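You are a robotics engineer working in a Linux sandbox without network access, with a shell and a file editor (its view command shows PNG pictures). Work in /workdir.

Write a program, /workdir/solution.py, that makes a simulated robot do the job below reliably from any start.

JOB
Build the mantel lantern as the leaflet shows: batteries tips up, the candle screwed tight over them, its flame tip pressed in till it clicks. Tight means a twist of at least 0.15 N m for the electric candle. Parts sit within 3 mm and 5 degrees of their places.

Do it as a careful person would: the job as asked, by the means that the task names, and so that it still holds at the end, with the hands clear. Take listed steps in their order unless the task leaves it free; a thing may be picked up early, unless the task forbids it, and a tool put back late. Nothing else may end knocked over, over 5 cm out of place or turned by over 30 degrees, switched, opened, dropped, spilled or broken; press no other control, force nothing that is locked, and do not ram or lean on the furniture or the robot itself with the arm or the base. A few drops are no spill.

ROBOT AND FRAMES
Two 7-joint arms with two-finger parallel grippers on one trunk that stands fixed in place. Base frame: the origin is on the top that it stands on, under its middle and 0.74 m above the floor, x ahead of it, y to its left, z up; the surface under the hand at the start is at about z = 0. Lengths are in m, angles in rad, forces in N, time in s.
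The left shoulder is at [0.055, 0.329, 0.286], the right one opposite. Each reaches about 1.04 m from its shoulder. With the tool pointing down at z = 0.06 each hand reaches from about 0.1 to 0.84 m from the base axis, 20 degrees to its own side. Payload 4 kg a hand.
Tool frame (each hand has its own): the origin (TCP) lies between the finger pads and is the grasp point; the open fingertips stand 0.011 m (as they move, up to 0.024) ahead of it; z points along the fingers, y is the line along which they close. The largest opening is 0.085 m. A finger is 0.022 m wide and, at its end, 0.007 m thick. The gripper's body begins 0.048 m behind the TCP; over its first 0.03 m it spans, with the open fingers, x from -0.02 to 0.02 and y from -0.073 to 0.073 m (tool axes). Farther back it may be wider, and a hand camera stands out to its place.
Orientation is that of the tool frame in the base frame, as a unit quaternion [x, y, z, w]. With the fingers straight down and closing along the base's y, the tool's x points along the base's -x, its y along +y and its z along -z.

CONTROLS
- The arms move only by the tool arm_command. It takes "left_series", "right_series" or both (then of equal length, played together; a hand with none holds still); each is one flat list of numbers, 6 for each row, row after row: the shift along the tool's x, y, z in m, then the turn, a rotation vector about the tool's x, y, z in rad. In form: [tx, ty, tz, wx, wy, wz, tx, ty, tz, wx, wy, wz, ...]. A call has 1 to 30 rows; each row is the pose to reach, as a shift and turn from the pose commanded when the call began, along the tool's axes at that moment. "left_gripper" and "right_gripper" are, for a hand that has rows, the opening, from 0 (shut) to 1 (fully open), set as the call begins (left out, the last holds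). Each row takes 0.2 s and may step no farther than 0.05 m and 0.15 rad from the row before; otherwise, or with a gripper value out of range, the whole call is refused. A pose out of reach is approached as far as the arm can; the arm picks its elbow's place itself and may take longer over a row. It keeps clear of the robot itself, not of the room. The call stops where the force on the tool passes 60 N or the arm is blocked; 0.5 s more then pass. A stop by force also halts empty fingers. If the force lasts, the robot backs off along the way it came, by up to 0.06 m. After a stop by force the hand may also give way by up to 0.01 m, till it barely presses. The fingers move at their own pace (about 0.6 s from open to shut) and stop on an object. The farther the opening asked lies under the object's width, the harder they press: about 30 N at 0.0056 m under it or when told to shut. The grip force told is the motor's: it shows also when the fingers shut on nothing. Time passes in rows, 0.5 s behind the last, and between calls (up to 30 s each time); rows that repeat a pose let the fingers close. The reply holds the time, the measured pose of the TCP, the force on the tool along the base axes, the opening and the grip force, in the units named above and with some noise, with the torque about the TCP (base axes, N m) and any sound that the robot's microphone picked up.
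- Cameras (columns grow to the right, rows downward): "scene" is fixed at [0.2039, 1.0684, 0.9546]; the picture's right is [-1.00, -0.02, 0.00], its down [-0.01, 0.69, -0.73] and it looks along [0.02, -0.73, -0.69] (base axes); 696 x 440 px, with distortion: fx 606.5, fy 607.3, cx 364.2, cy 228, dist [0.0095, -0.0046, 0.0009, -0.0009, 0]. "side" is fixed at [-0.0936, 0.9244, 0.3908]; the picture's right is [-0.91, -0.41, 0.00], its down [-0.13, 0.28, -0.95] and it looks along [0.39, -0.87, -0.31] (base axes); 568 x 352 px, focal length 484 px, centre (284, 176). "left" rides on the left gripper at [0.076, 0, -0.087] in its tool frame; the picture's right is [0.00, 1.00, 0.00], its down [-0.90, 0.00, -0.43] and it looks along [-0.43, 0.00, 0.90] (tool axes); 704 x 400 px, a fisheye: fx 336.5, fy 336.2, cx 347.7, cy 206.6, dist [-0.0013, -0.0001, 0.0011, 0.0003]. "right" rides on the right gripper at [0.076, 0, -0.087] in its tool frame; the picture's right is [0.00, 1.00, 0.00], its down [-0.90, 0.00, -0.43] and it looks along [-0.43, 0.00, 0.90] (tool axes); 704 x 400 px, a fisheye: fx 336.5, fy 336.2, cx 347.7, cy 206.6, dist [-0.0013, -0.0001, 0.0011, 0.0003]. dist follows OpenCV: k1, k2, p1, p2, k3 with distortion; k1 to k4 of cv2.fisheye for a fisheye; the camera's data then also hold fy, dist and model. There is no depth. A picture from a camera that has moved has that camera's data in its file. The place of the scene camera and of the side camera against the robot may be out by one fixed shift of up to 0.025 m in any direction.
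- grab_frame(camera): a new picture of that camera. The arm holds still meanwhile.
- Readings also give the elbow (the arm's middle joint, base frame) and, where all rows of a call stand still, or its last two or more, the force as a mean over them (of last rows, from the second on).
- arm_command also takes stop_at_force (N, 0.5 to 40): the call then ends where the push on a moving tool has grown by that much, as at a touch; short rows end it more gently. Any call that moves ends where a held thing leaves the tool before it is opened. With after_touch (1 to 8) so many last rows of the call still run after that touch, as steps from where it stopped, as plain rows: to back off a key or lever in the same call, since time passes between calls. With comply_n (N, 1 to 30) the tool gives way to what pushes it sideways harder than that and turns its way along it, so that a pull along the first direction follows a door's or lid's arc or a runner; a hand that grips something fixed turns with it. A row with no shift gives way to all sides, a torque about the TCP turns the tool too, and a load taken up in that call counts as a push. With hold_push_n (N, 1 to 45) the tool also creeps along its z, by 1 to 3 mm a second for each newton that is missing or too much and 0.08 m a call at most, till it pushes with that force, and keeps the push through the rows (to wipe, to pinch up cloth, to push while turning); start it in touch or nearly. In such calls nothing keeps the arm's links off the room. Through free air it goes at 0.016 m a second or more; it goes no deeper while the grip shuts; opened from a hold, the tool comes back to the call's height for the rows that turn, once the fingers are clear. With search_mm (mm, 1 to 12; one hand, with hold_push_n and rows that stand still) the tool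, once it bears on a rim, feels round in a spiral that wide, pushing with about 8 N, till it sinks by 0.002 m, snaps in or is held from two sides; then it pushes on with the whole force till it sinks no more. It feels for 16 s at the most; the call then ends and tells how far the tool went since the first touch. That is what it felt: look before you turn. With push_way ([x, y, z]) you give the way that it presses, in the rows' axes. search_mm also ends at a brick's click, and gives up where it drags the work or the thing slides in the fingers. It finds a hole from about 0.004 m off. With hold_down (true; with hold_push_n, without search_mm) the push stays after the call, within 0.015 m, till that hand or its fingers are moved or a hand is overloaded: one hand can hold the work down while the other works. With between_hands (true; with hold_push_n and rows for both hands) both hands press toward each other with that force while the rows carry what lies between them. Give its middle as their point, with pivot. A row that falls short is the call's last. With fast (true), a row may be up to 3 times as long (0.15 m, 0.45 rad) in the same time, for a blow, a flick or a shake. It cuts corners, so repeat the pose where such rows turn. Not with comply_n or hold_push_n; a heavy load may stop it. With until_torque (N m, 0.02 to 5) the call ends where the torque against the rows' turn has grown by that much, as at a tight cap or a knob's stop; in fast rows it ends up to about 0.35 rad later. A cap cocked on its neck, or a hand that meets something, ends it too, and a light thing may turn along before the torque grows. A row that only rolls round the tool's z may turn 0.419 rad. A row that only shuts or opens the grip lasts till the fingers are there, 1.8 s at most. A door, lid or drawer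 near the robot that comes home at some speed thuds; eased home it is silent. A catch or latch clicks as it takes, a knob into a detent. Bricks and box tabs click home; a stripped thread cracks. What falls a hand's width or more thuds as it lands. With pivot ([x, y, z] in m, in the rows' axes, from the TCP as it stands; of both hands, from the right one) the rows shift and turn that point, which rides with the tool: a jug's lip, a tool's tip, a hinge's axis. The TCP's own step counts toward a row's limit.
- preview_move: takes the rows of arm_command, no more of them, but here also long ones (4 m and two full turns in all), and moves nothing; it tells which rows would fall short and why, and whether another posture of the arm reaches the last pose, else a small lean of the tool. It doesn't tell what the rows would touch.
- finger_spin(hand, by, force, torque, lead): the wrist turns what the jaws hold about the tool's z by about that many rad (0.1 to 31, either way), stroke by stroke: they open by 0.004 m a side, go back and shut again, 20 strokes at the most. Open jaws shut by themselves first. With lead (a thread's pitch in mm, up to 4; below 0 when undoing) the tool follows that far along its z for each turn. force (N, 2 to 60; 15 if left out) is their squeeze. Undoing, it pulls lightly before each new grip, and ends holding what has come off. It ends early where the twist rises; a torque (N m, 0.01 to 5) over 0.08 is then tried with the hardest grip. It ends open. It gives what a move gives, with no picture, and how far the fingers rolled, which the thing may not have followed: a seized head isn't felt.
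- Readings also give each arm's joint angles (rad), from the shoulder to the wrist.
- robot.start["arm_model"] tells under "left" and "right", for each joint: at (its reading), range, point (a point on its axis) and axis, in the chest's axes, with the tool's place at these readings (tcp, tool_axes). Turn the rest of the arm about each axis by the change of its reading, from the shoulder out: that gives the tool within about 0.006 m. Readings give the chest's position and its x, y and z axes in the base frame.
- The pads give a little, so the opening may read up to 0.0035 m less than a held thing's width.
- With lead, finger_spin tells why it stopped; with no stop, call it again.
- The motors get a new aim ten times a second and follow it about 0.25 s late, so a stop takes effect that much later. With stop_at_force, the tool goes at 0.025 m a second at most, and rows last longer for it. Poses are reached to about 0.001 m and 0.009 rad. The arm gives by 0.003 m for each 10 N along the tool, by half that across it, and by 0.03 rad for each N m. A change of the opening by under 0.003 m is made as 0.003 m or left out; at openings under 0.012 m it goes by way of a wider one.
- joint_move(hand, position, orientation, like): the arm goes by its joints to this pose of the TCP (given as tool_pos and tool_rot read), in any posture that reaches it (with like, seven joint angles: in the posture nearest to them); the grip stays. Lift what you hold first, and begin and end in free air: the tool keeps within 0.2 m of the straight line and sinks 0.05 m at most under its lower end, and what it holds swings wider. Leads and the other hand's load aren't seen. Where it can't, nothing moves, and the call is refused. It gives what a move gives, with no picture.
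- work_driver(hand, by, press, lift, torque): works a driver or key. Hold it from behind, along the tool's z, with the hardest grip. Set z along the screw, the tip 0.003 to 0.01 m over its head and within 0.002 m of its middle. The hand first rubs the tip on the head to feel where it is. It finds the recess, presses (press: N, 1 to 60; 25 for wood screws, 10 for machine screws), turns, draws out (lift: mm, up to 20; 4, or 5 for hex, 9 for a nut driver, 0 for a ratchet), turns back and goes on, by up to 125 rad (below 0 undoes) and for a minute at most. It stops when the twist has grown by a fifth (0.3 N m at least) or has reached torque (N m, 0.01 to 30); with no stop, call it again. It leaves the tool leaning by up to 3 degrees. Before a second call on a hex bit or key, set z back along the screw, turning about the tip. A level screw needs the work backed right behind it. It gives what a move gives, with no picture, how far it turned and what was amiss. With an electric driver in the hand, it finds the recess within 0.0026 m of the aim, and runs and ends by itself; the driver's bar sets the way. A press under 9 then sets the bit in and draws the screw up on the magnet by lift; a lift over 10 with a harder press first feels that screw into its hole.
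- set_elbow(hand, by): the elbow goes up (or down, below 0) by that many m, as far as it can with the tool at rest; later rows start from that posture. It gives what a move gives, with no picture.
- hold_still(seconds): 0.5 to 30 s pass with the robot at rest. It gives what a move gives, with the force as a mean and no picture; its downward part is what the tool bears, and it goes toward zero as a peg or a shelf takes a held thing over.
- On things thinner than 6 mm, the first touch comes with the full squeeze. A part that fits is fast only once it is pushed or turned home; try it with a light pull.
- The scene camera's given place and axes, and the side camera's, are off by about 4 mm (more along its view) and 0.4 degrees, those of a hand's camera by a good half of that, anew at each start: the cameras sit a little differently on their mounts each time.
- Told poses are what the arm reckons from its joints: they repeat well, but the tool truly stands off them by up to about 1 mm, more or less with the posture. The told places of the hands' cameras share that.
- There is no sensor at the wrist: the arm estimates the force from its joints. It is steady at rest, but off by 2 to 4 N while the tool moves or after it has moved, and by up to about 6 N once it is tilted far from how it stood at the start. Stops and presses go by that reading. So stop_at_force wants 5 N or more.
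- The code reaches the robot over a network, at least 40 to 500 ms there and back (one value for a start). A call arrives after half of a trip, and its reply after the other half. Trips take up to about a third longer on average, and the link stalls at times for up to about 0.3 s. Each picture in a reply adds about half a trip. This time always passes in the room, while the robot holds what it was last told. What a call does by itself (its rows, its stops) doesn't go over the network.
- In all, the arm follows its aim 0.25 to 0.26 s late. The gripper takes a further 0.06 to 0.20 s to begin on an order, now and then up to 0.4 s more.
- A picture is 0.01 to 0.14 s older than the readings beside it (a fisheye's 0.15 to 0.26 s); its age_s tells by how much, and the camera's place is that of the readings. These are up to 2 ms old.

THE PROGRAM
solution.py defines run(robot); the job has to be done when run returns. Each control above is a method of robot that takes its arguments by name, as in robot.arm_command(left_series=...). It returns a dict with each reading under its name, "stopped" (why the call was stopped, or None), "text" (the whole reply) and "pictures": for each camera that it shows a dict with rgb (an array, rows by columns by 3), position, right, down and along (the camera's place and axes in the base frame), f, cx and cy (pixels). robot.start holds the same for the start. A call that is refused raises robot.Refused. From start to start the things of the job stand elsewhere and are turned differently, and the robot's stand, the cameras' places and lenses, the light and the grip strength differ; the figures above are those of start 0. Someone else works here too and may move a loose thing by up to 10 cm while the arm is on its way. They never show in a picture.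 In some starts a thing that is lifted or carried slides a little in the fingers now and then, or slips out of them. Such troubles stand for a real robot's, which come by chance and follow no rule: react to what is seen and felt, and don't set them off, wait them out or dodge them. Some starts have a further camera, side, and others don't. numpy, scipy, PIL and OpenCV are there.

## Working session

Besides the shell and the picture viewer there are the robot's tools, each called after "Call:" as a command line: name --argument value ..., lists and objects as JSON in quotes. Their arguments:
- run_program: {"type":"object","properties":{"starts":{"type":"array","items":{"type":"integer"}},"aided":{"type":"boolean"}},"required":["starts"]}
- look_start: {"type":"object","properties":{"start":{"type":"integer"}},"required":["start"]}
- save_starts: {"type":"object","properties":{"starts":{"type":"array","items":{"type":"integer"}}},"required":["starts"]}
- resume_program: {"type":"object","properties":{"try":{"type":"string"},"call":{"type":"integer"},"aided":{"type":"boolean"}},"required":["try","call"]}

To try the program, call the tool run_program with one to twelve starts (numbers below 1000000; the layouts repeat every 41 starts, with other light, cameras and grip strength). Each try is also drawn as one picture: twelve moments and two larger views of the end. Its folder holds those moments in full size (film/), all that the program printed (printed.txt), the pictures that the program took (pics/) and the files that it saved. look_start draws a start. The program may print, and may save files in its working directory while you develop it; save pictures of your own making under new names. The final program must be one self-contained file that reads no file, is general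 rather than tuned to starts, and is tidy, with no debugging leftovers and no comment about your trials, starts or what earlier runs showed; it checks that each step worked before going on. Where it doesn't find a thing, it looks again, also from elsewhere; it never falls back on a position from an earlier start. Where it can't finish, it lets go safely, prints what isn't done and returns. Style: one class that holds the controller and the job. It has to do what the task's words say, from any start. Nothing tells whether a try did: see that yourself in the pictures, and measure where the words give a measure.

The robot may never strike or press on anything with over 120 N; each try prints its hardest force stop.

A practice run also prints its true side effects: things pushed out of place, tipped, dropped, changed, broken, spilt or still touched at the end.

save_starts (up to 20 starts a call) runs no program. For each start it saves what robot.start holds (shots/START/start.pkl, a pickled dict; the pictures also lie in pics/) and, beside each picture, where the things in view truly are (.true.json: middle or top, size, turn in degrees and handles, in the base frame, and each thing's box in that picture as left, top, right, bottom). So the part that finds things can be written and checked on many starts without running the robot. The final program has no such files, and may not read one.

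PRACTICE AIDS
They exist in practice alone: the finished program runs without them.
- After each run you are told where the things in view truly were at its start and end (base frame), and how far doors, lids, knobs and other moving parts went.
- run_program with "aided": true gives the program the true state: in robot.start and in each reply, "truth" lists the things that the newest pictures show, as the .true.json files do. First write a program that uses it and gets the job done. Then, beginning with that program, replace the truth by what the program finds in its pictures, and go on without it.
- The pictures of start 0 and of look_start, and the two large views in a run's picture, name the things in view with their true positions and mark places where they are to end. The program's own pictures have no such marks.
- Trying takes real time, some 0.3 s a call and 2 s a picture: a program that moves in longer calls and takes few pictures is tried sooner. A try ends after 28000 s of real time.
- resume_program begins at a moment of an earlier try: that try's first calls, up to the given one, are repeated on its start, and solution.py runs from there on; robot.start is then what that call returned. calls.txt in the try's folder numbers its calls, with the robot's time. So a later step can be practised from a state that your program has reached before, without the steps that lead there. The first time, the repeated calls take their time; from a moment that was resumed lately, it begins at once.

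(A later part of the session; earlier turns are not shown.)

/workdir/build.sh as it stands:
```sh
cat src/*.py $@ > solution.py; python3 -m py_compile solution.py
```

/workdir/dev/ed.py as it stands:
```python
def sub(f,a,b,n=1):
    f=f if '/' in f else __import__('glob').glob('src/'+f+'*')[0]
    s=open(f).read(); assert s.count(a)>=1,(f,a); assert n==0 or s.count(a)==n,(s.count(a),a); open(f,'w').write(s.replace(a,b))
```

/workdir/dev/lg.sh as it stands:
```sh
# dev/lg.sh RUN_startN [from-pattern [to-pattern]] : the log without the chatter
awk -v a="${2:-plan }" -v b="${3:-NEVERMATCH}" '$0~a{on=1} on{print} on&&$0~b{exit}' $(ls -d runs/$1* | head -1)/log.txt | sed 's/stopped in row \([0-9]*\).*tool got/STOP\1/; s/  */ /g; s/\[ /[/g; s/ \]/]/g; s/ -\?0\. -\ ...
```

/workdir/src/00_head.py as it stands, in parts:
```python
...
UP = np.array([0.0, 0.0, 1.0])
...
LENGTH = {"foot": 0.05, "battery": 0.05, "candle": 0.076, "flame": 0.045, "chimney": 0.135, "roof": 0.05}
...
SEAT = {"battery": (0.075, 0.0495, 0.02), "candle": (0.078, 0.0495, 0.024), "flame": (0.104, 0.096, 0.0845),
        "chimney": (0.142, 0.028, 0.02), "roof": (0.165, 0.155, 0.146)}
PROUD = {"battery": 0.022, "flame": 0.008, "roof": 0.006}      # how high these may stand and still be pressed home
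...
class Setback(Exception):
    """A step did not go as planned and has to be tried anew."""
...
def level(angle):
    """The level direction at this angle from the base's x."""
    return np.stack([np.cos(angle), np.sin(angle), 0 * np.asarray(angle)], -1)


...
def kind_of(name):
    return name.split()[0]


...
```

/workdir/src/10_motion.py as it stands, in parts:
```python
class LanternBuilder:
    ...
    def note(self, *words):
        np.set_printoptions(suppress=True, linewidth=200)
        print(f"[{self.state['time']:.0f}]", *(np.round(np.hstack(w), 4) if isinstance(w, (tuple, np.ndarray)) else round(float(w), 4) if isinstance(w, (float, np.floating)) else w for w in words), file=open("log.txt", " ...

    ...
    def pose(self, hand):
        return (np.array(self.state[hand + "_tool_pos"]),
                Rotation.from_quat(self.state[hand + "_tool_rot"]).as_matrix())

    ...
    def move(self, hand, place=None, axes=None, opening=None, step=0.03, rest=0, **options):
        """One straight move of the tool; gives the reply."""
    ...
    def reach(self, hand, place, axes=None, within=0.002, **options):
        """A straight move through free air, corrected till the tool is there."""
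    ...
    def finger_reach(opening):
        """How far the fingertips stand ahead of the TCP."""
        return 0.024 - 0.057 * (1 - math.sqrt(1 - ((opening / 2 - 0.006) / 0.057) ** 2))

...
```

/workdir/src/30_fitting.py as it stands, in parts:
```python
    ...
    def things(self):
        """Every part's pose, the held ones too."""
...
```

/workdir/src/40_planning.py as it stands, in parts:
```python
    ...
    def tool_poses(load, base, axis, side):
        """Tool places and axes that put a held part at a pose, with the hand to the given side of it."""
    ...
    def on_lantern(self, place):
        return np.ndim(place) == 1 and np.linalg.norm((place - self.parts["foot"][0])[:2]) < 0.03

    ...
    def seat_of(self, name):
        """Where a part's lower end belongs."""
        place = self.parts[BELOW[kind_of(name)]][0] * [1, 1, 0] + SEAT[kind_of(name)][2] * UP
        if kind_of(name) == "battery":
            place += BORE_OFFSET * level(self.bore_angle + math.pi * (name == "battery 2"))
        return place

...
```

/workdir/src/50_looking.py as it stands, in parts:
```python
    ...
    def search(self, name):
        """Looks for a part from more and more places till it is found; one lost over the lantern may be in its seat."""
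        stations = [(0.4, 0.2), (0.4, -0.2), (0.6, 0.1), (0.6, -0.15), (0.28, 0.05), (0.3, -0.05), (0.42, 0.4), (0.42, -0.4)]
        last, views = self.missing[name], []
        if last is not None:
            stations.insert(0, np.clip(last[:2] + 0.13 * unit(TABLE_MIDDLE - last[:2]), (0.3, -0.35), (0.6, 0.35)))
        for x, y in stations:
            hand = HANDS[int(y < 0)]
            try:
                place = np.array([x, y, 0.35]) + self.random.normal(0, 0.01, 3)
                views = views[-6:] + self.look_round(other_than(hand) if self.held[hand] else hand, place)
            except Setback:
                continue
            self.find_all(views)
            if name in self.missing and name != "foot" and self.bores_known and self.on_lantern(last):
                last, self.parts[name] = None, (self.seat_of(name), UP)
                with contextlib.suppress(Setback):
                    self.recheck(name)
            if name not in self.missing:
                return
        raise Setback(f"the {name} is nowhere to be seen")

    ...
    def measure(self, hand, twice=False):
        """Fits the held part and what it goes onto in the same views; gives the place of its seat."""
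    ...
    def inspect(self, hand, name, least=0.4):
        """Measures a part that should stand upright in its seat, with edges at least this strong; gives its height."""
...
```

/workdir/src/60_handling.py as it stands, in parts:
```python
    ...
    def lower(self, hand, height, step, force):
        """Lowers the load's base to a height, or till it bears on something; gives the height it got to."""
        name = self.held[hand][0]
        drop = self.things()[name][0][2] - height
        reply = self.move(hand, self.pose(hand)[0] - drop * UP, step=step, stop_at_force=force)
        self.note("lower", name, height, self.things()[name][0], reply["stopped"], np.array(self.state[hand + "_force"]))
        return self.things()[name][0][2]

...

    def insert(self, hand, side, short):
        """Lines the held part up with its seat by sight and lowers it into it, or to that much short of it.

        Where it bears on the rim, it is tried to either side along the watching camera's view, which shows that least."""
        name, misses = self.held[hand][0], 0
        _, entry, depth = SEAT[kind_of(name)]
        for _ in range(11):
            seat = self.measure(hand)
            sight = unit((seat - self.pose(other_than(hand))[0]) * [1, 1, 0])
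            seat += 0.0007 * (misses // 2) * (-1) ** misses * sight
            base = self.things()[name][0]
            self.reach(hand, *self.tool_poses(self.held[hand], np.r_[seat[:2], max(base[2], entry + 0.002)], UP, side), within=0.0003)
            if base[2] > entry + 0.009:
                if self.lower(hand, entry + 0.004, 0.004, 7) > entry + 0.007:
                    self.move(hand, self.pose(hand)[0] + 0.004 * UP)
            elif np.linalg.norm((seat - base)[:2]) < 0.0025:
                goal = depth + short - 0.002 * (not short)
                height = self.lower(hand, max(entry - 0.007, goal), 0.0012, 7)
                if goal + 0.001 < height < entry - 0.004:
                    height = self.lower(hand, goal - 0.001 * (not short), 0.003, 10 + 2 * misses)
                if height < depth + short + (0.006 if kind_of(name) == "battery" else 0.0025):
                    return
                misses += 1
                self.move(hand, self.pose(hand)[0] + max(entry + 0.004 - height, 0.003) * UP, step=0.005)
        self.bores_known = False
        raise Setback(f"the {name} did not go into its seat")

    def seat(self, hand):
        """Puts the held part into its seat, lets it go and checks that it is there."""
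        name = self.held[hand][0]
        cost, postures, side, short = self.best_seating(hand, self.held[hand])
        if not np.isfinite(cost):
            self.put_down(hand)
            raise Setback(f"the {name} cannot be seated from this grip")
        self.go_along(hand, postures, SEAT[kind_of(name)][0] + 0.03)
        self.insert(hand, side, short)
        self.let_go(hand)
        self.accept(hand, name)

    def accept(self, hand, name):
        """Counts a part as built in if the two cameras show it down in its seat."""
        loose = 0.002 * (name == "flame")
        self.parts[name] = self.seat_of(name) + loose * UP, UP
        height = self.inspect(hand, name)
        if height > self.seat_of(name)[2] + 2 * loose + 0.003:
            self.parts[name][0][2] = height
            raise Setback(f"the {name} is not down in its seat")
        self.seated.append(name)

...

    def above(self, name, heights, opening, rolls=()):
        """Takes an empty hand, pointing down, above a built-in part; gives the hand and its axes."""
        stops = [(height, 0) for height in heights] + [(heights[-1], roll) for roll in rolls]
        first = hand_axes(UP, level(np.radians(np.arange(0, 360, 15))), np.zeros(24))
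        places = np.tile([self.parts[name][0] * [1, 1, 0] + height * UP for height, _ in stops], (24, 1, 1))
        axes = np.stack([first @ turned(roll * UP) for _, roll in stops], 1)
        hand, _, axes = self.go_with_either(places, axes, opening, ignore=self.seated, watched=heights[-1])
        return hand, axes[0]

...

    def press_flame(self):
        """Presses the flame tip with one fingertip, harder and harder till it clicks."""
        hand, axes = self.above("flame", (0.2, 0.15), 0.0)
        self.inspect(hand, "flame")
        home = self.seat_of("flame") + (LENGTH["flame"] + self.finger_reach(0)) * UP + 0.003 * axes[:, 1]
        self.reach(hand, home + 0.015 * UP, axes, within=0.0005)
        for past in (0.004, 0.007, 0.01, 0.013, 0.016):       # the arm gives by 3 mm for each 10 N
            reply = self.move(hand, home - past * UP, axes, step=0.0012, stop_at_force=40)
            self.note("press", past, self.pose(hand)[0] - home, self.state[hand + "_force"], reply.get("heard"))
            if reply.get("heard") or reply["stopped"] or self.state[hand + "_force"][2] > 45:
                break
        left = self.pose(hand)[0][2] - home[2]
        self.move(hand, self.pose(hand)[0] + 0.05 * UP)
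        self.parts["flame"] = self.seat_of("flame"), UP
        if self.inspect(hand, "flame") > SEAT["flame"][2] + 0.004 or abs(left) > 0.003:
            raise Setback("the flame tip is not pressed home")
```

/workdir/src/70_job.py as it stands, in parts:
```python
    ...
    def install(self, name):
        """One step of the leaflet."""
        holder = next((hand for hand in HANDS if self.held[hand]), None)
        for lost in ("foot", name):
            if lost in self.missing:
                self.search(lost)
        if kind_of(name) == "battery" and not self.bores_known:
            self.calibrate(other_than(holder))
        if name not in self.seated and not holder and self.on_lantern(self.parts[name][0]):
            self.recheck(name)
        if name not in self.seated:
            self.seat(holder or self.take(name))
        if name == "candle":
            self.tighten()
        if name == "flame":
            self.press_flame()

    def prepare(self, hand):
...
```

```bash
cd /workdir && cat > /tmp/e2.py <<'EOF'
import sys; sys.path.insert(0,'dev')
from ed import sub
sub('50','''name != "foot" and self.bores_known and self.on_lantern(last)''','''name != "foot" and self.on_lantern(last)''')
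s=open('src/60_handling.py').read()
a=s.index('    def insert('); b=s.index('    def seat(self')
s=s[:a]+'''    def insert(self, hand, side, short):
        """Lines the held part up with its seat by sight and lowers it into it, or to that much short of it.

        Once it has borne on the rim, it is watched from two sides and tried at places that spiral outward."""
        name, misses = self.held[hand][0], 0
        _, entry, depth = SEAT[kind_of(name)]
        for _ in range(10):
            seat = self.measure(hand, misses > 0) + 0.0004 * math.sqrt(max(misses - 1, 0)) * level(2.4 * misses)
            base = self.things()[name][0]
            self.reach(hand, *self.tool_poses(self.held[hand], np.r_[seat[:2], max(base[2], entry + 0.002)], UP, side), within=0.0003)
            if base[2] > entry + 0.009:
                if self.lower(hand, entry + 0.004, 0.004, 7) > entry + 0.007:
                    self.move(hand, self.pose(hand)[0] + 0.004 * UP)
            elif np.linalg.norm((seat - base)[:2]) < 0.0025:
                goal = depth + short - 0.002 * (not short)
                height = self.lower(hand, max(entry - 0.007, goal), 0.0012, 7 + misses)
                if goal + 0.001 < height < entry - 0.004:
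                    height = self.lower(hand, goal - 0.001 * (not short), 0.003, 10 + 2 * misses)
                if name == "roof" and height < entry - 0.003:
                    height = self.lower(hand, depth - 0.012, 0.0015, 20)
                if height < depth + short + (0.006 if kind_of(name) == "battery" else 0.0025):
                    return
                misses += 1
                self.move(hand, self.pose(hand)[0] + max(entry + 0.004 - height, 0.003) * UP, step=0.005)
        self.bores_known = False
        raise Setback(f"the {name} did not go into its seat")

'''+s[b:]
a=s.index('    def accept('); b=s.index('    def above(')
s=s[:a]+'''    def accept(self, hand, name, least=0.4):
        """Counts a part as built in if the two cameras show it in its seat."""
        seat = self.seat_of(name)
        self.parts[name] = seat + 0.002 * (name == "flame") * UP, UP
        excess = self.inspect(hand, name, least) - seat[2]
        self.parts[name][0][2] = seat[2] + excess * (excess > 0.001)
        if excess > PROUD.get(kind_of(name), 0.003):
            raise Setback(f"the {name} is not down in its seat")
        self.seated.append(name)

    def recheck(self, name):
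        """Looks, from above, at a part that may be on the lantern but was not seen to go into its seat."""
        top = self.parts[name][0][2] + LENGTH[kind_of(name)]
        hand, _ = self.above(name, (top + 0.09, top + 0.07), 0.06)
        with contextlib.suppress(Setback):
            self.accept(hand, name, 0.56)
        if name in self.missing:
            raise Setback(f"the {name} is not on the lantern")

'''+s[b:]
a=s.index('    def press_flame(')
s=s[:a]+'''    def press(self, name):
        """Presses a part with one fingertip, harder and harder till it is home; the flame tip has to click."""
        seat = SEAT[kind_of(name)][2]
        depth = seat + LENGTH[kind_of(name)] + self.finger_reach(0)
        hand, axes = self.above(name, (depth + 0.047, depth), 0.0)
        height = self.inspect(hand, name)
        home = self.seat_of(name) * [1, 1, 0] + depth * UP + 0.003 * axes[:, 1]
        self.reach(hand, home + (0.013 + height - seat) * UP, axes, within=0.0005)
        for past in (0.004, 0.007, 0.01, 0.013, 0.016):       # the arm gives by 3 mm for each 10 N
            reply = self.move(hand, home - past * UP, axes, step=0.0012, stop_at_force=40)
            left = self.pose(hand)[0][2] - depth
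            self.note("press", past, self.pose(hand)[0] - home, self.state[hand + "_force"], reply.get("heard"))
            if reply.get("heard") or reply["stopped"] or self.state[hand + "_force"][2] > 45 or name != "flame" and left < 0:
                break
        self.move(hand, self.pose(hand)[0] + 0.05 * UP)
        self.parts[name][0][2] = seat
        height = self.inspect(hand, name)
        if height > seat + (0.004 if name == "flame" else 0.002) or abs(left) > 0.003:
            self.parts[name][0][2] = height
            raise Setback(f"the {name} is not pressed home")
'''
open('src/60_handling.py','w').write(s)
sub('70','''        if name == "flame":
            self.press_flame()
''','''        elif name == "flame" or kind_of(name) in PROUD and self.parts[name][0][2] > self.seat_of(name)[2]:
            self.press(name)
''')
EOF
python3 /tmp/e2.py && ./build.sh && grep -h "press " runs/02[0-2]_start*/log.txt | cut -c1-150 | head -30; sh dev/lg.sh 022_start2 "plan roof"; sh dev/lg.sh 021_start6 "plan roof"
```

```text
[483] press 0.004 [0.0012 0.0004 0.0009] [2.0, 1.6, 6.1] None
[484] press 0.007 [ 0.0008  0.0002 -0.0003] [0.7, 0.8, 17.6] snap
[780] press 0.004 [ 0.0002 -0.     -0.004 ] [0.4, 0.7, -0.4] None
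[782] press 0.007 [ 0.0003  0.0004 -0.0051] [0.7, 0.1, 4.6] None
[783] press 0.01 [ 0.0007  0.0005 -0.0052] [1.3, -1.2, 14.4] None
[786] press 0.013 [ 0.0015  0.0008 -0.0051] [1.4, -5.0, 27.9] None
[788] press 0.016 [ 0.0015  0.0009 -0.0051] [1.3, -9.7, 49.6] None
[821] press 0.004 [0.0003 0.0002 0.0001] [-0.7, -1.9, 8.1] snap
[782] press 0.004 [0.0014 0.0005 0.0007] [-1.4, 2.3, 8.3] None
[784] press 0.007 [ 0.0013  0.0006 -0.0005] [-2.2, 0.5, 18.1] snap
[789] press 0.004 [0.0004 0.0015 0.0008] [2.0, 0.5, 9.5] None
[791] press 0.007 [ 0.0005  0.0011 -0.0006] [0.5, 0.0, 25.5] snap
[694] press 0.004 [ 0.001  -0.0005  0.0004] [0.0, 0.9, 8.8] snap
[533] press 0.004 [ 0.0007 -0.0002  0.    ] [-0.8, -0.2, 9.3] snap
[480] press 0.004 [0.0015 0.0007 0.0014] [1.0, -1.4, 11.1] None
[482] press 0.007 [0.001  0.0005 0.0003] [-1.6, -1.7, 23.9] snap
[561] press 0.004 [ 0.0002 -0.0016  0.0005] [1.2, -0.3, 6.8] None
[563] press 0.007 [-0.     -0.0009 -0.0005] [-1.8, 1.1, 18.0] snap
[483] press 0.004 [0.001  0.001  0.0006] [0.9, -0.1, 9.7] None
[485] press 0.007 [ 0.0007  0.0006 -0.0006] [-1.9, 0.4, 18.7] snap
[601] plan roof 1.244 left [. . -1.] [.309 -.9511 .]
v65 [615] refit roof [.2704 -.333 -.] .6848 .9808
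v66 [618] refit roof [.2702 -.333 -.] .6213 .8421
[622] grasp [-.0002 -.0003 -.0006]
[637] watcher right [-.3145 -.0843 .3299] 4.5935 .094 .9816 .0928
v67 v68 [644] register chimney [.0033 -.0008 .] .59/200 .75/130
[644] measure roof [.0002 -.0002 .0002] [.0015 .0005 -1.] .7543 .7544 [.3323 -.1577 .02] .6535
[650] lower roof .159 [.3319 -.1576 .1585] None [.6 -1. -.1]
v69 v70 [653] register chimney [-.0023 -.0033 -.] .59/150 .76/86
[653] measure roof [.0005 .0001 .0015] [-.0086 -.0007 -1.] .6982 .7001 [.3325 -.1585 .0201] .6576
[660] lower roof .148 [.3325 -.1585 .1478] None [-1.1 -.2 -.4]
[662] lower roof .144 [.3324 -.1587 .1475] None [-1.7 .9 5.8]
v71 v72 [668] register chimney [-.0022 -.0034 -.] .67/110 .76/60
[668] inspect roof [-. -.0003 .0003] [.0051 -.0085 1.] .7293 .7289
[866] plan roof 1.0588 left [. . -1.] [-.9781 .2079 .]
v97 [878] refit roof [.3763 -.2417 -.] .6333 .8481
v98 [881] refit roof [.3762 -.2414 -.] .6119 .7882
[885] grasp [-.0004 .0004 -.0004]
[896] watcher right [-. -.3256 .3299] 4.1231 .0853 -.9781 .0036
v99 v100 [903] measure roof [.0002 .0001 .0016] [.0223 .0014 -.0002] .7178 .7073 [.2589 -.0381 .0188] .734
[909] lower roof .159 [.259 -.0372 .1587] None [.3 1.3 .7]
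v101 v102 [912] measure roof [-.0002 .0003 -.0001] [-.0024 -.0084 -.0001] .7061 .7063 [.2592 -.0381 .0188] .714
[916] lower roof .148 [.2593 -.0384 .1482] None [.8 -.1 .]
[917] lower roof .144 [.2592 -.0388 .1469] None [.5 .3 8.]
v103 v104 [923] inspect roof [.0006 .0005 .0003] [-.0061 .0018 1.] .6966 .6965
```

```bash
cd /workdir && python3 -m pyflakes solution.py 2>/dev/null | head; timeout 500 python3 dev/t9.py 3 2>&1 | tail -5 | cut -c1-200
```

```text
                  ~~~~~~~~~~~^^^^^^
  File "/workdir/solution.py", line 481, in camera
    return view["eye"] + view["axes"] @ mount[:3], view["axes"] @ turned(mount[3:])
           ~~~~^^^^^^^
KeyError: 'eye'
```

Call:
run_program --starts '[0,1,2,9,10,11,12,13]'

```text
start 0: the program ran to its end; ended at 873 s after 453 calls; force stops 0; side effects: none; picture: runs/023_start0/film.png
truly, at the start (base frame, m): lantern foot middle [0.232, 0.047, 0.025], turned -64.0 degrees; battery middle [0.185, 0.339, 0.025], turned 109.0 degrees; battery middle [0.339, 0.154, 0.025], turned -171.0 degrees; frosted glass chimney middle [0.187, -0.176, 0.068], turned -12.0 degrees; lantern roof middle [0.287, -0.173, 0.025], turned 106.0 degrees; electric candle middle [0.297, 0.491, 0.023], turned 13.0 degrees; flame tip middle [0.334, 0.399, 0.007], turned 98.0 degrees; leaflet middle [0.486, 0.001, 0.133], turned -88.0 degrees; parts block middle [0.24, 0.235, 0.009], turned -90.0 degrees
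truly, at the end (base frame, m): lantern foot middle [0.232, 0.047, 0.025], turned -66.0 degrees; battery middle [0.235, 0.04, 0.045], turned 88.0 degrees; battery middle [0.228, 0.055, 0.045], turned -163.0 degrees; frosted glass chimney middle [0.232, 0.046, 0.088], turned 4.0 degrees; lantern roof middle [0.232, 0.046, 0.171], turned 110.0 degrees; electric candle middle [0.232, 0.047, 0.058], turned -40.0 degrees; flame tip middle [0.232, 0.047, 0.107], turned 78.0 degrees; leaflet middle [0.486, 0.001, 0.133], turned -88.0 degrees; parts block middle [0.24, 0.235, 0.009], turned -90.0 degrees
Setback: the candle is not where it was
Setback: the candle is not where it was
Setback: the candle is not where it was
Setback: the candle is not where it was
Setback: the flame does not sit in the fingers as it did
The lantern is built.

start 1: the program ran to its end; ended at 227 s after 129 calls; force stops 0; side effects: none; picture: runs/023_start1/film.png
truly, at the start (base frame, m): lantern foot middle [0.429, 0.123, 0.025], turned 5.0 degrees; battery middle [0.67, 0.109, 0.007], turned -4.0 degrees; battery middle [0.826, -0.089, 0.025], turned -136.0 degrees; frosted glass chimney middle [0.347, -0.06, 0.068], turned 142.0 degrees; lantern roof middle [0.191, 0.138, 0.025], turned 22.0 degrees; electric candle middle [0.639, 0.218, 0.023], turned -163.0 degrees; flame tip middle [0.291, 0.14, 0.007], turned 132.0 degrees; leaflet middle [0.473, -0.287, 0.133], turned -180.0 degrees; parts block middle [0.638, 0.052, 0.009], turned 152.0 degrees
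truly, at the end (base frame, m): lantern foot middle [0.429, 0.123, 0.025], turned 5.0 degrees; battery middle [0.438, 0.123, 0.045], turned -148.0 degrees; battery middle [0.826, -0.07, 0.007], turned 167.0 degrees; frosted glass chimney middle [0.347, -0.06, 0.068], turned 142.0 degrees; lantern roof middle [0.191, 0.138, 0.025], turned 22.0 degrees; electric candle middle [0.639, 0.218, 0.023], turned -163.0 degrees; flame tip middle [0.291, 0.14, 0.007], turned 132.0 degrees; parts block middle [0.638, 0.052, 0.009], turned 152.0 degrees; leaflet middle [0.473, -0.287, 0.133], turned -180.0 degrees
Setback: the battery 2 slipped out of the fingers
Setback: the battery 2 cannot be taken
Setback: the battery 2 cannot be taken
Setback: the battery 2 cannot be taken
Setback: the battery 2 cannot be taken
Setback: the battery 2 cannot be taken
Setback: the battery 2 cannot be taken
Setback: the battery 2 cannot be taken
Not done: battery 2, candle, flame, chimney, roof (the battery 2 cannot be taken).

start 2: the program ran to its end; ended at 697 s after 368 calls; force stops 0; side effects: none; picture: runs/023_start2/film.png
truly, at the start (base frame, m): lantern foot middle [0.331, -0.157, 0.025], turned 144.0 degrees; battery middle [0.087, -0.018, 0.025], turned 87.0 degrees; battery middle [0.151, -0.292, 0.025], turned -92.0 degrees; frosted glass chimney middle [0.381, -0.431, 0.068], turned 151.0 degrees; lantern roof middle [0.269, -0.332, 0.025], turned 173.0 degrees; electric candle middle [0.293, 0.216, 0.023], turned 122.0 degrees; flame tip middle [0.138, -0.182, 0.007], turned -95.0 degrees; leaflet middle [0.563, -0.208, 0.133], turned -88.0 degrees; parts block middle [0.24, 0.035, 0.009], turned -90.0 degrees
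truly, at the end (base frame, m): lantern foot middle [0.331, -0.156, 0.025], turned 141.0 degrees; battery middle [0.337, -0.161, 0.045], turned 48.0 degrees; battery middle [0.324, -0.152, 0.045], turned -75.0 degrees; frosted glass chimney middle [0.331, -0.156, 0.088], turned -157.0 degrees; lantern roof middle [0.332, -0.157, 0.171], turned -180.0 degrees; electric candle middle [0.331, -0.156, 0.058], turned 163.0 degrees; flame tip middle [0.331, -0.156, 0.107], turned 73.0 degrees; leaflet middle [0.563, -0.208, 0.133], turned -88.0 degrees; parts block middle [0.24, 0.035, 0.009], turned -90.0 degrees
The lantern is built.

start 9: the program ran to its end; ended at 707 s after 371 calls; force stops 0; side effects: none; picture: runs/023_start9/film.png
truly, at the start (base frame, m): lantern foot middle [0.46, -0.084, 0.025], turned 77.0 degrees; battery middle [0.082, 0.072, 0.025], turned -10.0 degrees; battery middle [0.475, 0.01, 0.025], turned 57.0 degrees; frosted glass chimney middle [0.68, 0.021, 0.068], turned 31.0 degrees; lantern roof middle [0.692, -0.08, 0.025], turned -162.0 degrees; electric candle middle [0.307, 0.024, 0.023], turned 40.0 degrees; flame tip middle [0.593, 0.018, 0.007], turned 122.0 degrees; leaflet middle [0.387, 0.245, 0.133], turned 18.0 degrees; parts block middle [0.265, -0.06, 0.009], turned 0.0 degrees
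truly, at the end (base frame, m): lantern foot middle [0.46, -0.084, 0.025], turned 75.0 degrees; battery middle [0.458, -0.093, 0.045], turned -32.0 degrees; battery middle [0.463, -0.076, 0.045], turned 47.0 degrees; frosted glass chimney middle [0.46, -0.084, 0.088], turned 15.0 degrees; lantern roof middle [0.46, -0.084, 0.171], turned -147.0 degrees; electric candle middle [0.46, -0.084, 0.058], turned 79.0 degrees; flame tip middle [0.46, -0.084, 0.107], turned -76.0 degrees; parts block middle [0.265, -0.06, 0.009], turned 0.0 degrees; leaflet middle [0.387, 0.245, 0.133], turned 18.0 degrees
The lantern is built.

start 10: the program ran to its end; ended at 744 s after 425 calls; force stops 0; side effects: none; picture: runs/023_start10/film.png
truly, at the start (base frame, m): lantern foot middle [0.263, -0.065, 0.025], turned -18.0 degrees; battery middle [0.14, 0.055, 0.025], turned -159.0 degrees; battery middle [0.164, 0.162, 0.025], turned 12.0 degrees; frosted glass chimney middle [0.061, -0.131, 0.068], turned 44.0 degrees; lantern roof middle [0.397, -0.314, 0.025], turned -78.0 degrees; electric candle middle [0.363, 0.162, 0.023], turned -21.0 degrees; flame tip middle [0.335, -0.214, 0.007], turned -56.0 degrees; leaflet middle [0.572, -0.12, 0.133], turned -90.0 degrees; parts block middle [0.24, 0.135, 0.009], turned -90.0 degrees
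truly, at the end (base frame, m): lantern foot middle [0.263, -0.065, 0.025], turned -18.0 degrees; battery middle [0.271, -0.067, 0.045], turned 172.0 degrees; battery middle [0.254, -0.062, 0.045], turned -13.0 degrees; frosted glass chimney middle [0.262, -0.065, 0.088], turned 73.0 degrees; lantern roof middle [0.262, -0.064, 0.171], turned -33.0 degrees; electric candle middle [0.263, -0.065, 0.058], turned -17.0 degrees; flame tip middle [0.263, -0.065, 0.107], turned -43.0 degrees; parts block middle [0.24, 0.135, 0.009], turned -90.0 degrees; leaflet middle [0.572, -0.12, 0.133], turned -90.0 degrees
The lantern is built.

start 11: the program ran to its end; ended at 600 s after 364 calls; force stops 0; side effects: none; picture: runs/023_start11/film.png
truly, at the start (base frame, m): lantern foot middle [0.467, -0.022, 0.025], turned 14.0 degrees; battery middle [0.729, -0.06, 0.025], turned -61.0 degrees; battery middle [0.288, -0.079, 0.025], turned 25.0 degrees; frosted glass chimney middle [0.235, 0.139, 0.068], turned 62.0 degrees; lantern roof middle [0.388, 0.109, 0.025], turned -80.0 degrees; electric candle middle [0.847, 0.112, 0.023], turned 136.0 degrees; flame tip middle [0.678, 0.15, 0.007], turned 10.0 degrees; leaflet middle [0.486, -0.278, 0.133], turned 180.0 degrees; parts block middle [0.635, 0.06, 0.009], turned -180.0 degrees
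truly, at the end (base frame, m): lantern foot middle [0.467, -0.021, 0.025], turned 12.0 degrees; battery middle [0.459, -0.023, 0.045], turned -11.0 degrees; battery middle [0.476, -0.019, 0.045], turned 47.0 degrees; frosted glass chimney middle [0.468, -0.021, 0.088], turned 34.0 degrees; lantern roof middle [0.469, -0.021, 0.171], turned -99.0 degrees; electric candle middle [0.467, -0.021, 0.058], turned -153.0 degrees; flame tip middle [0.467, -0.021, 0.107], turned -138.0 degrees; parts block middle [0.635, 0.06, 0.009], turned -180.0 degrees; leaflet middle [0.486, -0.278, 0.133], turned 180.0 degrees
The lantern is built.

start 12: the program ran to its end; ended at 935 s after 535 calls; force stops 0; side effects: none; picture: runs/023_start12/film.png
truly, at the start (base frame, m): lantern foot middle [0.291, -0.062, 0.025], turned 8.0 degrees; battery middle [0.155, -0.118, 0.025], turned 145.0 degrees; battery middle [0.163, 0.211, 0.025], turned -99.0 degrees; frosted glass chimney middle [0.284, -0.393, 0.068], turned 15.0 degrees; lantern roof middle [0.172, -0.22, 0.025], turned -126.0 degrees; electric candle middle [0.256, 0.346, 0.023], turned 89.0 degrees; flame tip middle [0.249, 0.051, 0.007], turned -162.0 degrees; parts block middle [0.279, 0.155, 0.009], turned -84.0 degrees; leaflet middle [0.553, -0.119, 0.133], turned -106.0 degrees
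truly, at the end (base frame, m): lantern foot middle [0.372, -0.01, 0.025], turned 1.0 degrees; battery middle [0.381, -0.01, 0.045], turned 177.0 degrees; frosted glass chimney middle [0.551, 0.241, 0.068], turned 107.0 degrees; lantern roof middle [0.172, -0.22, 0.025], turned -126.0 degrees; electric candle middle [0.372, -0.01, 0.058], turned 145.0 degrees; flame tip middle [0.372, -0.01, 0.107], turned 86.0 degrees; parts block middle [0.279, 0.155, 0.009], turned -84.0 degrees; leaflet middle [0.553, -0.119, 0.133], turned -106.0 degrees
Setback: the views of the foot do not agree
Setback: the candle is not where it was
Setback: the candle is not where it was
Setback: the candle is not where it was
Setback: the candle is not where it was
Setback: the candle is not where it was
Setback: the candle is not where it was
Setback: the right hand did not get to its pose
Setback: the right hand did not get to its pose
Setback: the right hand did not get to its pose
Setback: the right hand did not get to its pose
Setback: the right hand did not get to its pose
Setback: the right hand did not get to its pose
Setback: the right hand did not get to its pose
Setback: the right hand did not get to its pose
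Not done: chimney, roof (the right hand did not get to its pose).

start 13: the program ran to its end; ended at 879 s after 421 calls; force stops 0; side effects: none; picture: runs/023_start13/film.png
truly, at the start (base frame, m): lantern foot middle [0.219, -0.135, 0.025], turned 152.0 degrees; battery middle [0.405, 0.048, 0.025], turned 50.0 degrees; battery middle [0.288, -0.031, 0.025], turned 78.0 degrees; frosted glass chimney middle [0.146, -0.426, 0.068], turned -171.0 degrees; lantern roof middle [0.238, -0.282, 0.025], turned 26.0 degrees; electric candle middle [0.254, 0.195, 0.023], turned -158.0 degrees; flame tip middle [0.3, 0.159, 0.007], turned -134.0 degrees; leaflet middle [0.512, -0.282, 0.133], turned -106.0 degrees; parts block middle [0.24, 0.035, 0.009], turned -90.0 degrees
truly, at the end (base frame, m): lantern foot middle [0.219, -0.136, 0.025], turned 150.0 degrees; battery middle [0.211, -0.131, 0.045], turned 17.0 degrees; battery middle [0.226, -0.14, 0.045], turned 105.0 degrees; frosted glass chimney middle [0.218, -0.137, 0.088], turned -124.0 degrees; lantern roof middle [0.218, -0.137, 0.171], turned 25.0 degrees; electric candle middle [0.219, -0.136, 0.058], turned 23.0 degrees; flame tip middle [0.219, -0.136, 0.107], turned 36.0 degrees; parts block middle [0.24, 0.035, 0.009], turned -90.0 degrees; leaflet middle [0.512, -0.282, 0.133], turned -106.0 degrees
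Setback: the candle is not where it was
Setback: the candle is not where it was
Setback: the candle is not where it was
The lantern is built.
```

```bash
cd /workdir && sh dev/lg.sh 023_start0 "plan candle" "grasp" | head -50; echo; sh dev/lg.sh 023_start13 "plan candle" "grasp" | head -40
```

```text
[231] plan candle 1.0908 left [.7071 . -.7071] [. -. -1.]
v33 [242] refit candle [.2613 .4829 .0229 .9758 .2188 .] .4257 .493
[242] refit candle [.3349 .4994 .0229 -.9762 -.2167 .] .4962 .4943
[242] refit candle [.4202 .4154 .0229 -.9251 .3797 .] .1671 .2947
[242] refit candle [.4151 .4489 .0229 -.4658 .8849 .] .1546 .1794
[242] refit candle [.3446 .4832 .0229 -.2525 .9676 .] .2309 .1828
[242] Setback: the candle is not where it was
v34 v35 v36 [262] block .9302 [.24 .23] 1.5708
[262] refit candle [.2586 .483 .0229 .975 .222 .] .7919 .9884
[262] plan candle 1.2591 left [.7071 . -.7071] [. -. -1.]
v37 [274] refit candle [.2621 .4832 .0229 .9755 .22 .] .4138 .4644
[274] refit candle [.3359 .4999 .0229 -.9757 -.2193 .] .4882 .4644
[274] refit candle [.422 .4179 .0229 -.9199 .3921 .] .1582 .313
[274] refit candle [.354 .4651 .0229 .9814 .192 .] .1453 .1942
[274] refit candle [.3297 .4807 .0229 -.1233 .9924 .] .2295 .3792
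[274] Setback: the candle is not where it was
v38 v39 v40 [296] block .9626 [.242 .232] 1.5446
[296] refit candle [.2587 .4829 .0229 .9748 .2231 .] .7962 .9883
[296] plan candle 1.2287 left [.7071 . -.7071] [-.0349 .1525 -.9877]
v41 [308] refit candle [.2625 .4832 .0229 .9758 .2187 .] .4082 .4461
[308] refit candle [.3355 .4995 .0229 -.9764 -.216 .] .4783 .4465
[308] refit candle [.4231 .4153 .0229 -.9149 .4037 .] .1494 .3254
[308] refit candle [.3588 .467 .0229 .9996 -.0274 .] .1268 .5598
[308] refit candle [.3271 .4245 .0229 .7803 .6254 .] .1817 .4245
[308] Setback: the candle is not where it was
v42 v43 v44 [330] block .9586 [.24 .232] 1.5708
[330] refit candle [.2586 .4829 .0229 .9744 .2248 .] .7695 .9831
[330] plan candle 1.501 left [.7071 . -.7071] [. -. -1.]
v45 [342] refit candle [.2617 .4831 .0229 .9758 .2186 .] .4426 .4571
[342] refit candle [.3361 .5 .0228 -.9751 -.2219 .] .5204 .4571
[342] Setback: the candle is not where it was
[342] plan candle 2.5846 right [.9659 . -.2588] [-.0686 .3013 -.9511]
v46 [362] refit candle [.3321 .4986 .0228 -.9756 -.2195 .] .7733 .7379
v47 [365] refit candle [.3318 .4985 .0228 -.9762 -.217 .] .7549 .5474
[368] grasp [.0001 -.0005 .0002]

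[260] plan candle 1.6058 left [.7071 . -.7071] [.1142 -.2871 -.9511]
v33 [294] refit candle [.2217 .1818 .0228 .9257 .3782 .] .6303 .4058
v34 [297] refit candle [.2286 .1709 .0228 .8466 .5322 .] .4683 .3132
[297] refit candle [.2771 .208 .0229 .9094 .4159 .] .2226 .3295
[297] refit candle [.3068 .2027 .0229 -.0861 -.9963 .] .2905 .517
[297] Setback: the candle is not where it was
v35 v36 v37 [323] block .9789 [.238 .032] 1.597
[323] refit candle [.2908 .2091 .0229 -.9289 -.3704 .] .8136 .9905
[323] plan candle 1.04 right [.8192 . -.5736] [.0579 -.1453 -.9877]
v38 [341] refit candle [.2887 .2089 .0229 -.9286 -.3711 .] .514 .7767
[341] refit candle [.2186 .1807 .0229 .9275 .3739 .] .6233 .7767
[341] Setback: the candle is not where it was
[341] plan candle 1.5396 left [.7071 . -.7071] [.1155 -.2866 -.9511]
v39 [358] refit candle [.2219 .1818 .0228 .9248 .3805 .] .5979 .393
v40 [361] refit candle [.2278 .1716 .0228 .8531 .5217 .] .459 .2966
[361] refit candle [.3537 .2343 .0229 -.9289 -.3704 .] .2783 .2356
[361] refit candle [.3189 .2057 .0229 .0001 -1. .] .1946 .558
[361] Setback: the candle is not where it was
v41 v42 v43 [389] block .912 [.242 .03] 1.5446
[389] refit candle [.221 .1816 .0229 .9303 .3667 .] .8183 .9973
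[389] plan candle 1.7433 left [.8192 . -.5736] [.1133 -.2875 -.9511]
v44 [402] refit candle [.2208 .1824 .0227 .9307 .3658 .] .7087 .7091
v45 [405] refit candle [.2216 .182 .0228 .9265 .3762 .] .6003 .5662
[410] grasp [.001 .0003 .0013]
```

```bash
cd /workdir && sh dev/lg.sh 023_start12 "plan chimney" | head -70
```

```text
[799] plan chimney .795 left [-.2588 . -.9659] [-.6691 .7431 .]
v94 [813] refit chimney [.2826 -.3931 -.0001] .657 .845
v95 [816] refit chimney [.2828 -.3932 -.0001] .6243 .7017
[820] grasp [-.0006 .0004 .0003]
[829] refused right 3 [.9778 -.0193 -.0011 1.1694 .0512 1.3759 -.624] [1.016 .6927 -.0459 1.2978 .0477 1.2108 -1.0716] [.3267 .0418 .5827] [.3344 .1319 .1731] it found no way there; nothing moved
[831] refused right 2 [.9969 .3367 -.0235 1.2336 .0495 1.2934 -.8478] [1.016 .6927 -.0459 1.2978 .0477 1.2108 -1.0716] [.3538 .1209 .3859] [.3344 .1319 .1731] it found no way there; nothing moved
[831] refused right 1 [.9969 .3367 -.0235 1.2336 .0495 1.2934 -.8478] [1.0065 .5147 -.0347 1.2657 .0486 1.2521 -.9597] [.3538 .1209 .3859] [.3498 .1354 .2795] it found no way there; nothing moved
[831] refused right 0 [.9969 .3367 -.0235 1.2336 .0495 1.2934 -.8478] [1.0017 .4257 -.0291 1.2496 .049 1.2727 -.9037] [.3538 .1209 .3859] [.3533 .1304 .3329] it found no way there; nothing moved
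[833] refused right 0 [1.0017 .4257 -.0291 1.2496 .049 1.2727 -.9037] [1.0065 .5147 -.0347 1.2657 .0486 1.2521 -.9597] [.3533 .1304 .3329] [.3498 .1354 .2795] it found no way there; nothing moved
[836] refused right 1 [1.0065 .5147 -.0347 1.2657 .0486 1.2521 -.9597] [1.016 .6927 -.0459 1.2978 .0477 1.2108 -1.0716] [.3498 .1354 .2795] [.3344 .1319 .1731] it found no way there; nothing moved
[836] refused right 0 [1.0065 .5147 -.0347 1.2657 .0486 1.2521 -.9597] [1.0113 .6037 -.0403 1.2817 .0481 1.2315 -1.0156] [.3498 .1354 .2795] [.3435 .1359 .226] it found no way there; nothing moved
[838] Setback: the right hand did not get to its pose
[840] refused right 3 [1.553 .658 1.045 1.208 -.567 1.484 -.538] [1.0824 .6898 .0757 1.3013 -.0332 1.2105 -1.0112] [.3459 .1335 .3016] [.3344 .1319 .1731] it found no way there; nothing moved
[840] refused right 2 [1.553 .658 1.045 1.208 -.567 1.484 -.538] [1.3177 .6739 .5603 1.2546 -.3001 1.3473 -.7746] [.3459 .1335 .3016] [.3481 .121 .2199] it found no way there; nothing moved
[840] refused right 1 [1.553 .658 1.045 1.208 -.567 1.484 -.538] [1.4353 .6659 .8027 1.2313 -.4335 1.4156 -.6563] [.3459 .1335 .3016] [.3494 .1252 .2568] it found no way there; nothing moved
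[840] refused right 0 [1.553 .658 1.045 1.208 -.567 1.484 -.538] [1.4942 .662 .9238 1.2197 -.5003 1.4498 -.5971] [.3459 .1335 .3016] [.3483 .129 .2783] it found no way there; nothing moved
[847] refused right 0 [1.4942 .662 .9238 1.2197 -.5003 1.4498 -.5971] [1.4353 .6659 .8027 1.2313 -.4335 1.4156 -.6563] [.3483 .129 .2783] [.3494 .1252 .2568] it found no way there; nothing moved
[848] Setback: the right hand did not get to its pose
[851] refused right 3 [1.559 .719 1.183 1.122 -.651 1.628 -.515] [1.0824 .6898 .0757 1.3013 -.0332 1.2105 -1.0112] [.3474 .1289 .3176] [.3344 .1319 .1731] it found no way there; nothing moved
[851] refused right 2 [1.559 .719 1.183 1.122 -.651 1.628 -.515] [1.3207 .7044 .6293 1.2116 -.3421 1.4193 -.7631] [.3474 .1289 .3176] [.3555 .1133 .2236] it found no way there; nothing moved
[851] refused right 1 [1.559 .719 1.183 1.122 -.651 1.628 -.515] [1.4398 .7117 .9062 1.1668 -.4965 1.5236 -.639] [.3474 .1289 .3176] [.3559 .1182 .266] it found no way there; nothing moved
[851] refused right 0 [1.559 .719 1.183 1.122 -.651 1.628 -.515] [1.4994 .7153 1.0446 1.1444 -.5738 1.5758 -.577] [.3474 .1289 .3176] [.3529 .123 .2908] it found no way there; nothing moved
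[858] refused right 0 [1.4994 .7153 1.0446 1.1444 -.5738 1.5758 -.577] [1.4398 .7117 .9062 1.1668 -.4965 1.5236 -.639] [.3529 .123 .2908] [.3559 .1182 .266] it found no way there; nothing moved
[859] Setback: the right hand did not get to its pose
[863] refused right 3 [1.534 .775 1.286 1.033 -.721 1.758 -.508] [.9626 .7508 -.036 1.1838 .0293 1.2682 -1.2622] [.3522 .1233 .3306] [.3723 .1369 .1731] it found no way there; nothing moved
[863] refused right 2 [1.534 .775 1.286 1.033 -.721 1.758 -.508] [1.2483 .7629 .625 1.1084 -.3459 1.5131 -.8851] [.3522 .1233 .3306] [.3801 .1046 .2223] it found no way there; nothing moved
[863] refused right 1 [1.534 .775 1.286 1.033 -.721 1.758 -.508] [1.3911 .7689 .9555 1.0707 -.5334 1.6355 -.6966] [.3522 .1233 .3306] [.372 .1098 .2707] it found no way there; nothing moved
[863] refused right 0 [1.534 .775 1.286 1.033 -.721 1.758 -.508] [1.4626 .772 1.1208 1.0519 -.6272 1.6968 -.6023] [.3522 .1233 .3306] [.3638 .1159 .2994] it found no way there; nothing moved
[868] Setback: the right hand did not get to its pose
[869] !! arm_command None stopped in row 1 (left hand): the arm was blocked (arm near the other arm); the commanded pose is now the measured one
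[870] refused right 3 [1.524 .782 1.281 1.031 -.724 1.761 -.52] [1.0824 .6898 .0757 1.3013 -.0332 1.2105 -1.0112] [.3541 .1225 .3268] [.3344 .1319 .1731] it found no way there; nothing moved
[870] refused right 2 [1.524 .782 1.281 1.031 -.724 1.761 -.52] [1.3032 .7359 .6783 1.1661 -.3786 1.4858 -.7656] [.3541 .1225 .3268] [.3659 .1054 .2259] it found no way there; nothing moved
[870] refused right 1 [1.524 .782 1.281 1.031 -.724 1.761 -.52] [1.4136 .7589 .9797 1.0986 -.5513 1.6234 -.6428] [.3541 .1225 .3268] [.3666 .1103 .2719] it found no way there; nothing moved
[870] refused right 0 [1.524 .782 1.281 1.031 -.724 1.761 -.52] [1.4688 .7705 1.1303 1.0648 -.6376 1.6922 -.5814] [.3541 .1225 .3268] [.3622 .1158 .2985] it found no way there; nothing moved
[874] Setback: the right hand did not get to its pose
[875] !! arm_command None stopped in row 1 (left hand): the arm was blocked (arm near the other arm); the commanded pose is now the measured one
[876] refused right 3 [1.522 .782 1.279 1.033 -.724 1.759 -.52] [1.0824 .6898 .0757 1.3013 -.0332 1.2105 -1.0112] [.3549 .1221 .326] [.3344 .1319 .1731] it found no way there; nothing moved
[876] refused right 2 [1.522 .782 1.279 1.033 -.724 1.759 -.52] [1.3022 .7359 .6773 1.1671 -.3786 1.4848 -.7656] [.3549 .1221 .326] [.366 .1052 .2255] it found no way there; nothing moved
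[876] refused right 1 [1.522 .782 1.279 1.033 -.724 1.759 -.52] [1.4121 .7589 .9782 1.1001 -.5513 1.6219 -.6428] [.3549 .1221 .326] [.3669 .11 .2713] it found no way there; nothing moved
[876] refused right 0 [1.522 .782 1.279 1.033 -.724 1.759 -.52] [1.467 .7705 1.1286 1.0665 -.6376 1.6904 -.5814] [.3549 .1221 .326] [.3627 .1154 .2977] it found no way there; nothing moved
[879] Setback: the right hand did not get to its pose
[880] !! arm_command None stopped in row 1 (left hand): the arm was blocked (arm near the other arm); the commanded pose is now the measured one
[888] refused right 3 [1.3758 .1929 .7674 .8742 -.4249 1.0881 .7375] [.1827 .361 -.3242 1.9172 .0914 .8415 2.5958] [.4368 .1537 .712] [.4105 -.1514 .1731] it found no way there; nothing moved
[888] refused right 2 [1.3758 .1929 .7674 .8742 -.4249 1.0881 .7375] [.7792 .2769 .2216 1.3957 -.1667 .9648 1.6666] [.4368 .1537 .712] [.522 .0231 .3914] it found no way there; nothing moved
[891] refused right 1 [1.0775 .2349 .4945 1.135 -.2958 1.0265 1.2021] [.7792 .2769 .2216 1.3957 -.1667 .9648 1.6666] [.5053 .1034 .5467] [.522 .0231 .3914] it found no way there; nothing moved
[891] refused right 0 [1.0775 .2349 .4945 1.135 -.2958 1.0265 1.2021] [.9284 .2559 .3581 1.2653 -.2313 .9956 1.4343] [.5053 .1034 .5467] [.5205 .0658 .4666] it found no way there; nothing moved
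[893] refused right 0 [.9284 .2559 .3581 1.2653 -.2313 .9956 1.4343] [.7792 .2769 .2216 1.3957 -.1667 .9648 1.6666] [.5205 .0658 .4666] [.522 .0231 .3914] it found no way there; nothing moved
[894] refused right 2 [.7792 .2769 .2216 1.3957 -.1667 .9648 1.6666] [.1827 .361 -.3242 1.9172 .0914 .8415 2.5958] [.522 .0231 .3914] [.4105 -.1514 .1731] it found no way there; nothing moved
[894] refused right 1 [.7792 .2769 .2216 1.3957 -.1667 .9648 1.6666] [.481 .319 -.0513 1.6564 -.0377 .9032 2.1312] [.522 .0231 .3914] [.4866 -.0675 .2635] it found no way there; nothing moved
[894] refused right 0 [.7792 .2769 .2216 1.3957 -.1667 .9648 1.6666] [.6301 .298 .0852 1.5261 -.1022 .934 1.8989] [.522 .0231 .3914] [.5103 -.0221 .3232] it found no way there; nothing moved
[896] refused right 0 [.6301 .298 .0852 1.5261 -.1022 .934 1.8989] [.481 .319 -.0513 1.6564 -.0377 .9032 2.1312] [.5103 -.0221 .3232] [.4866 -.0675 .2635] it found no way there; nothing moved
[898] refused right 1 [.481 .319 -.0513 1.6564 -.0377 .9032 2.1312] [.1827 .361 -.3242 1.9172 .0914 .8415 2.5958] [.4866 -.0675 .2635] [.4105 -.1514 .1731] it found no way there; nothing moved
[898] refused right 0 [.481 .319 -.0513 1.6564 -.0377 .9032 2.1312] [.3318 .34 -.1877 1.7868 .0269 .8724 2.3635] [.4866 -.0675 .2635] [.4526 -.1111 .2134] it found no way there; nothing moved
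[900] Setback: the right hand did not get to its pose
[906] refused right 3 [1.0716 .2698 .7773 1.6031 -.1133 1.2195 2.4929] [.1827 .361 -.3242 1.9172 .0914 .8415 2.5958] [.46 -.1548 .3135] [.4105 -.1514 .1731] it found no way there; nothing moved
[906] refused right 2 [1.0716 .2698 .7773 1.6031 -.1133 1.2195 2.4929] [.6272 .3154 .2265 1.7601 -.0109 1.0305 2.5443] [.46 -.1548 .3135] [.4443 -.1617 .2267] it found no way there; nothing moved
[906] refused right 1 [1.0716 .2698 .7773 1.6031 -.1133 1.2195 2.4929] [.8494 .2926 .5019 1.6816 -.0621 1.125 2.5186] [.46 -.1548 .3135] [.4551 -.1597 .2671] it found no way there; nothing moved
[906] refused right 0 [1.0716 .2698 .7773 1.6031 -.1133 1.2195 2.4929] [.9605 .2812 .6396 1.6423 -.0877 1.1723 2.5057] [.46 -.1548 .3135] [.4584 -.1575 .2897] it found no way there; nothing moved
[908] refused right 0 [.9605 .2812 .6396 1.6423 -.0877 1.1723 2.5057] [.8494 .2926 .5019 1.6816 -.0621 1.125 2.5186] [.4584 -.1575 .2897] [.4551 -.1597 .2671] it found no way there; nothing moved
[909] refused right 1 [.8494 .2926 .5019 1.6816 -.0621 1.125 2.5186] [.6272 .3154 .2265 1.7601 -.0109 1.0305 2.5443] [.4551 -.1597 .2671] [.4443 -.1617 .2267] it found no way there; nothing moved
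[909] refused right 0 [.8494 .2926 .5019 1.6816 -.0621 1.125 2.5186] [.7383 .304 .3642 1.7209 -.0365 1.0778 2.5315] [.4551 -.1597 .2671] [.4504 -.1611 .246] it found no way there; nothing moved
[910] refused right 0 [.7383 .304 .3642 1.7209 -.0365 1.0778 2.5315] [.6272 .3154 .2265 1.7601 -.0109 1.0305 2.5443] [.4504 -.1611 .246] [.4443 -.1617 .2267] it found no way there; nothing moved
[911] Setback: the right hand did not get to its pose
[911] put down chimney 10.5193 [.55 .24 .] [. . 1.]
[932] lower chimney -.004 [.5512 .2403 .0001] STOP10 [-1. -.1 -1.9]
```

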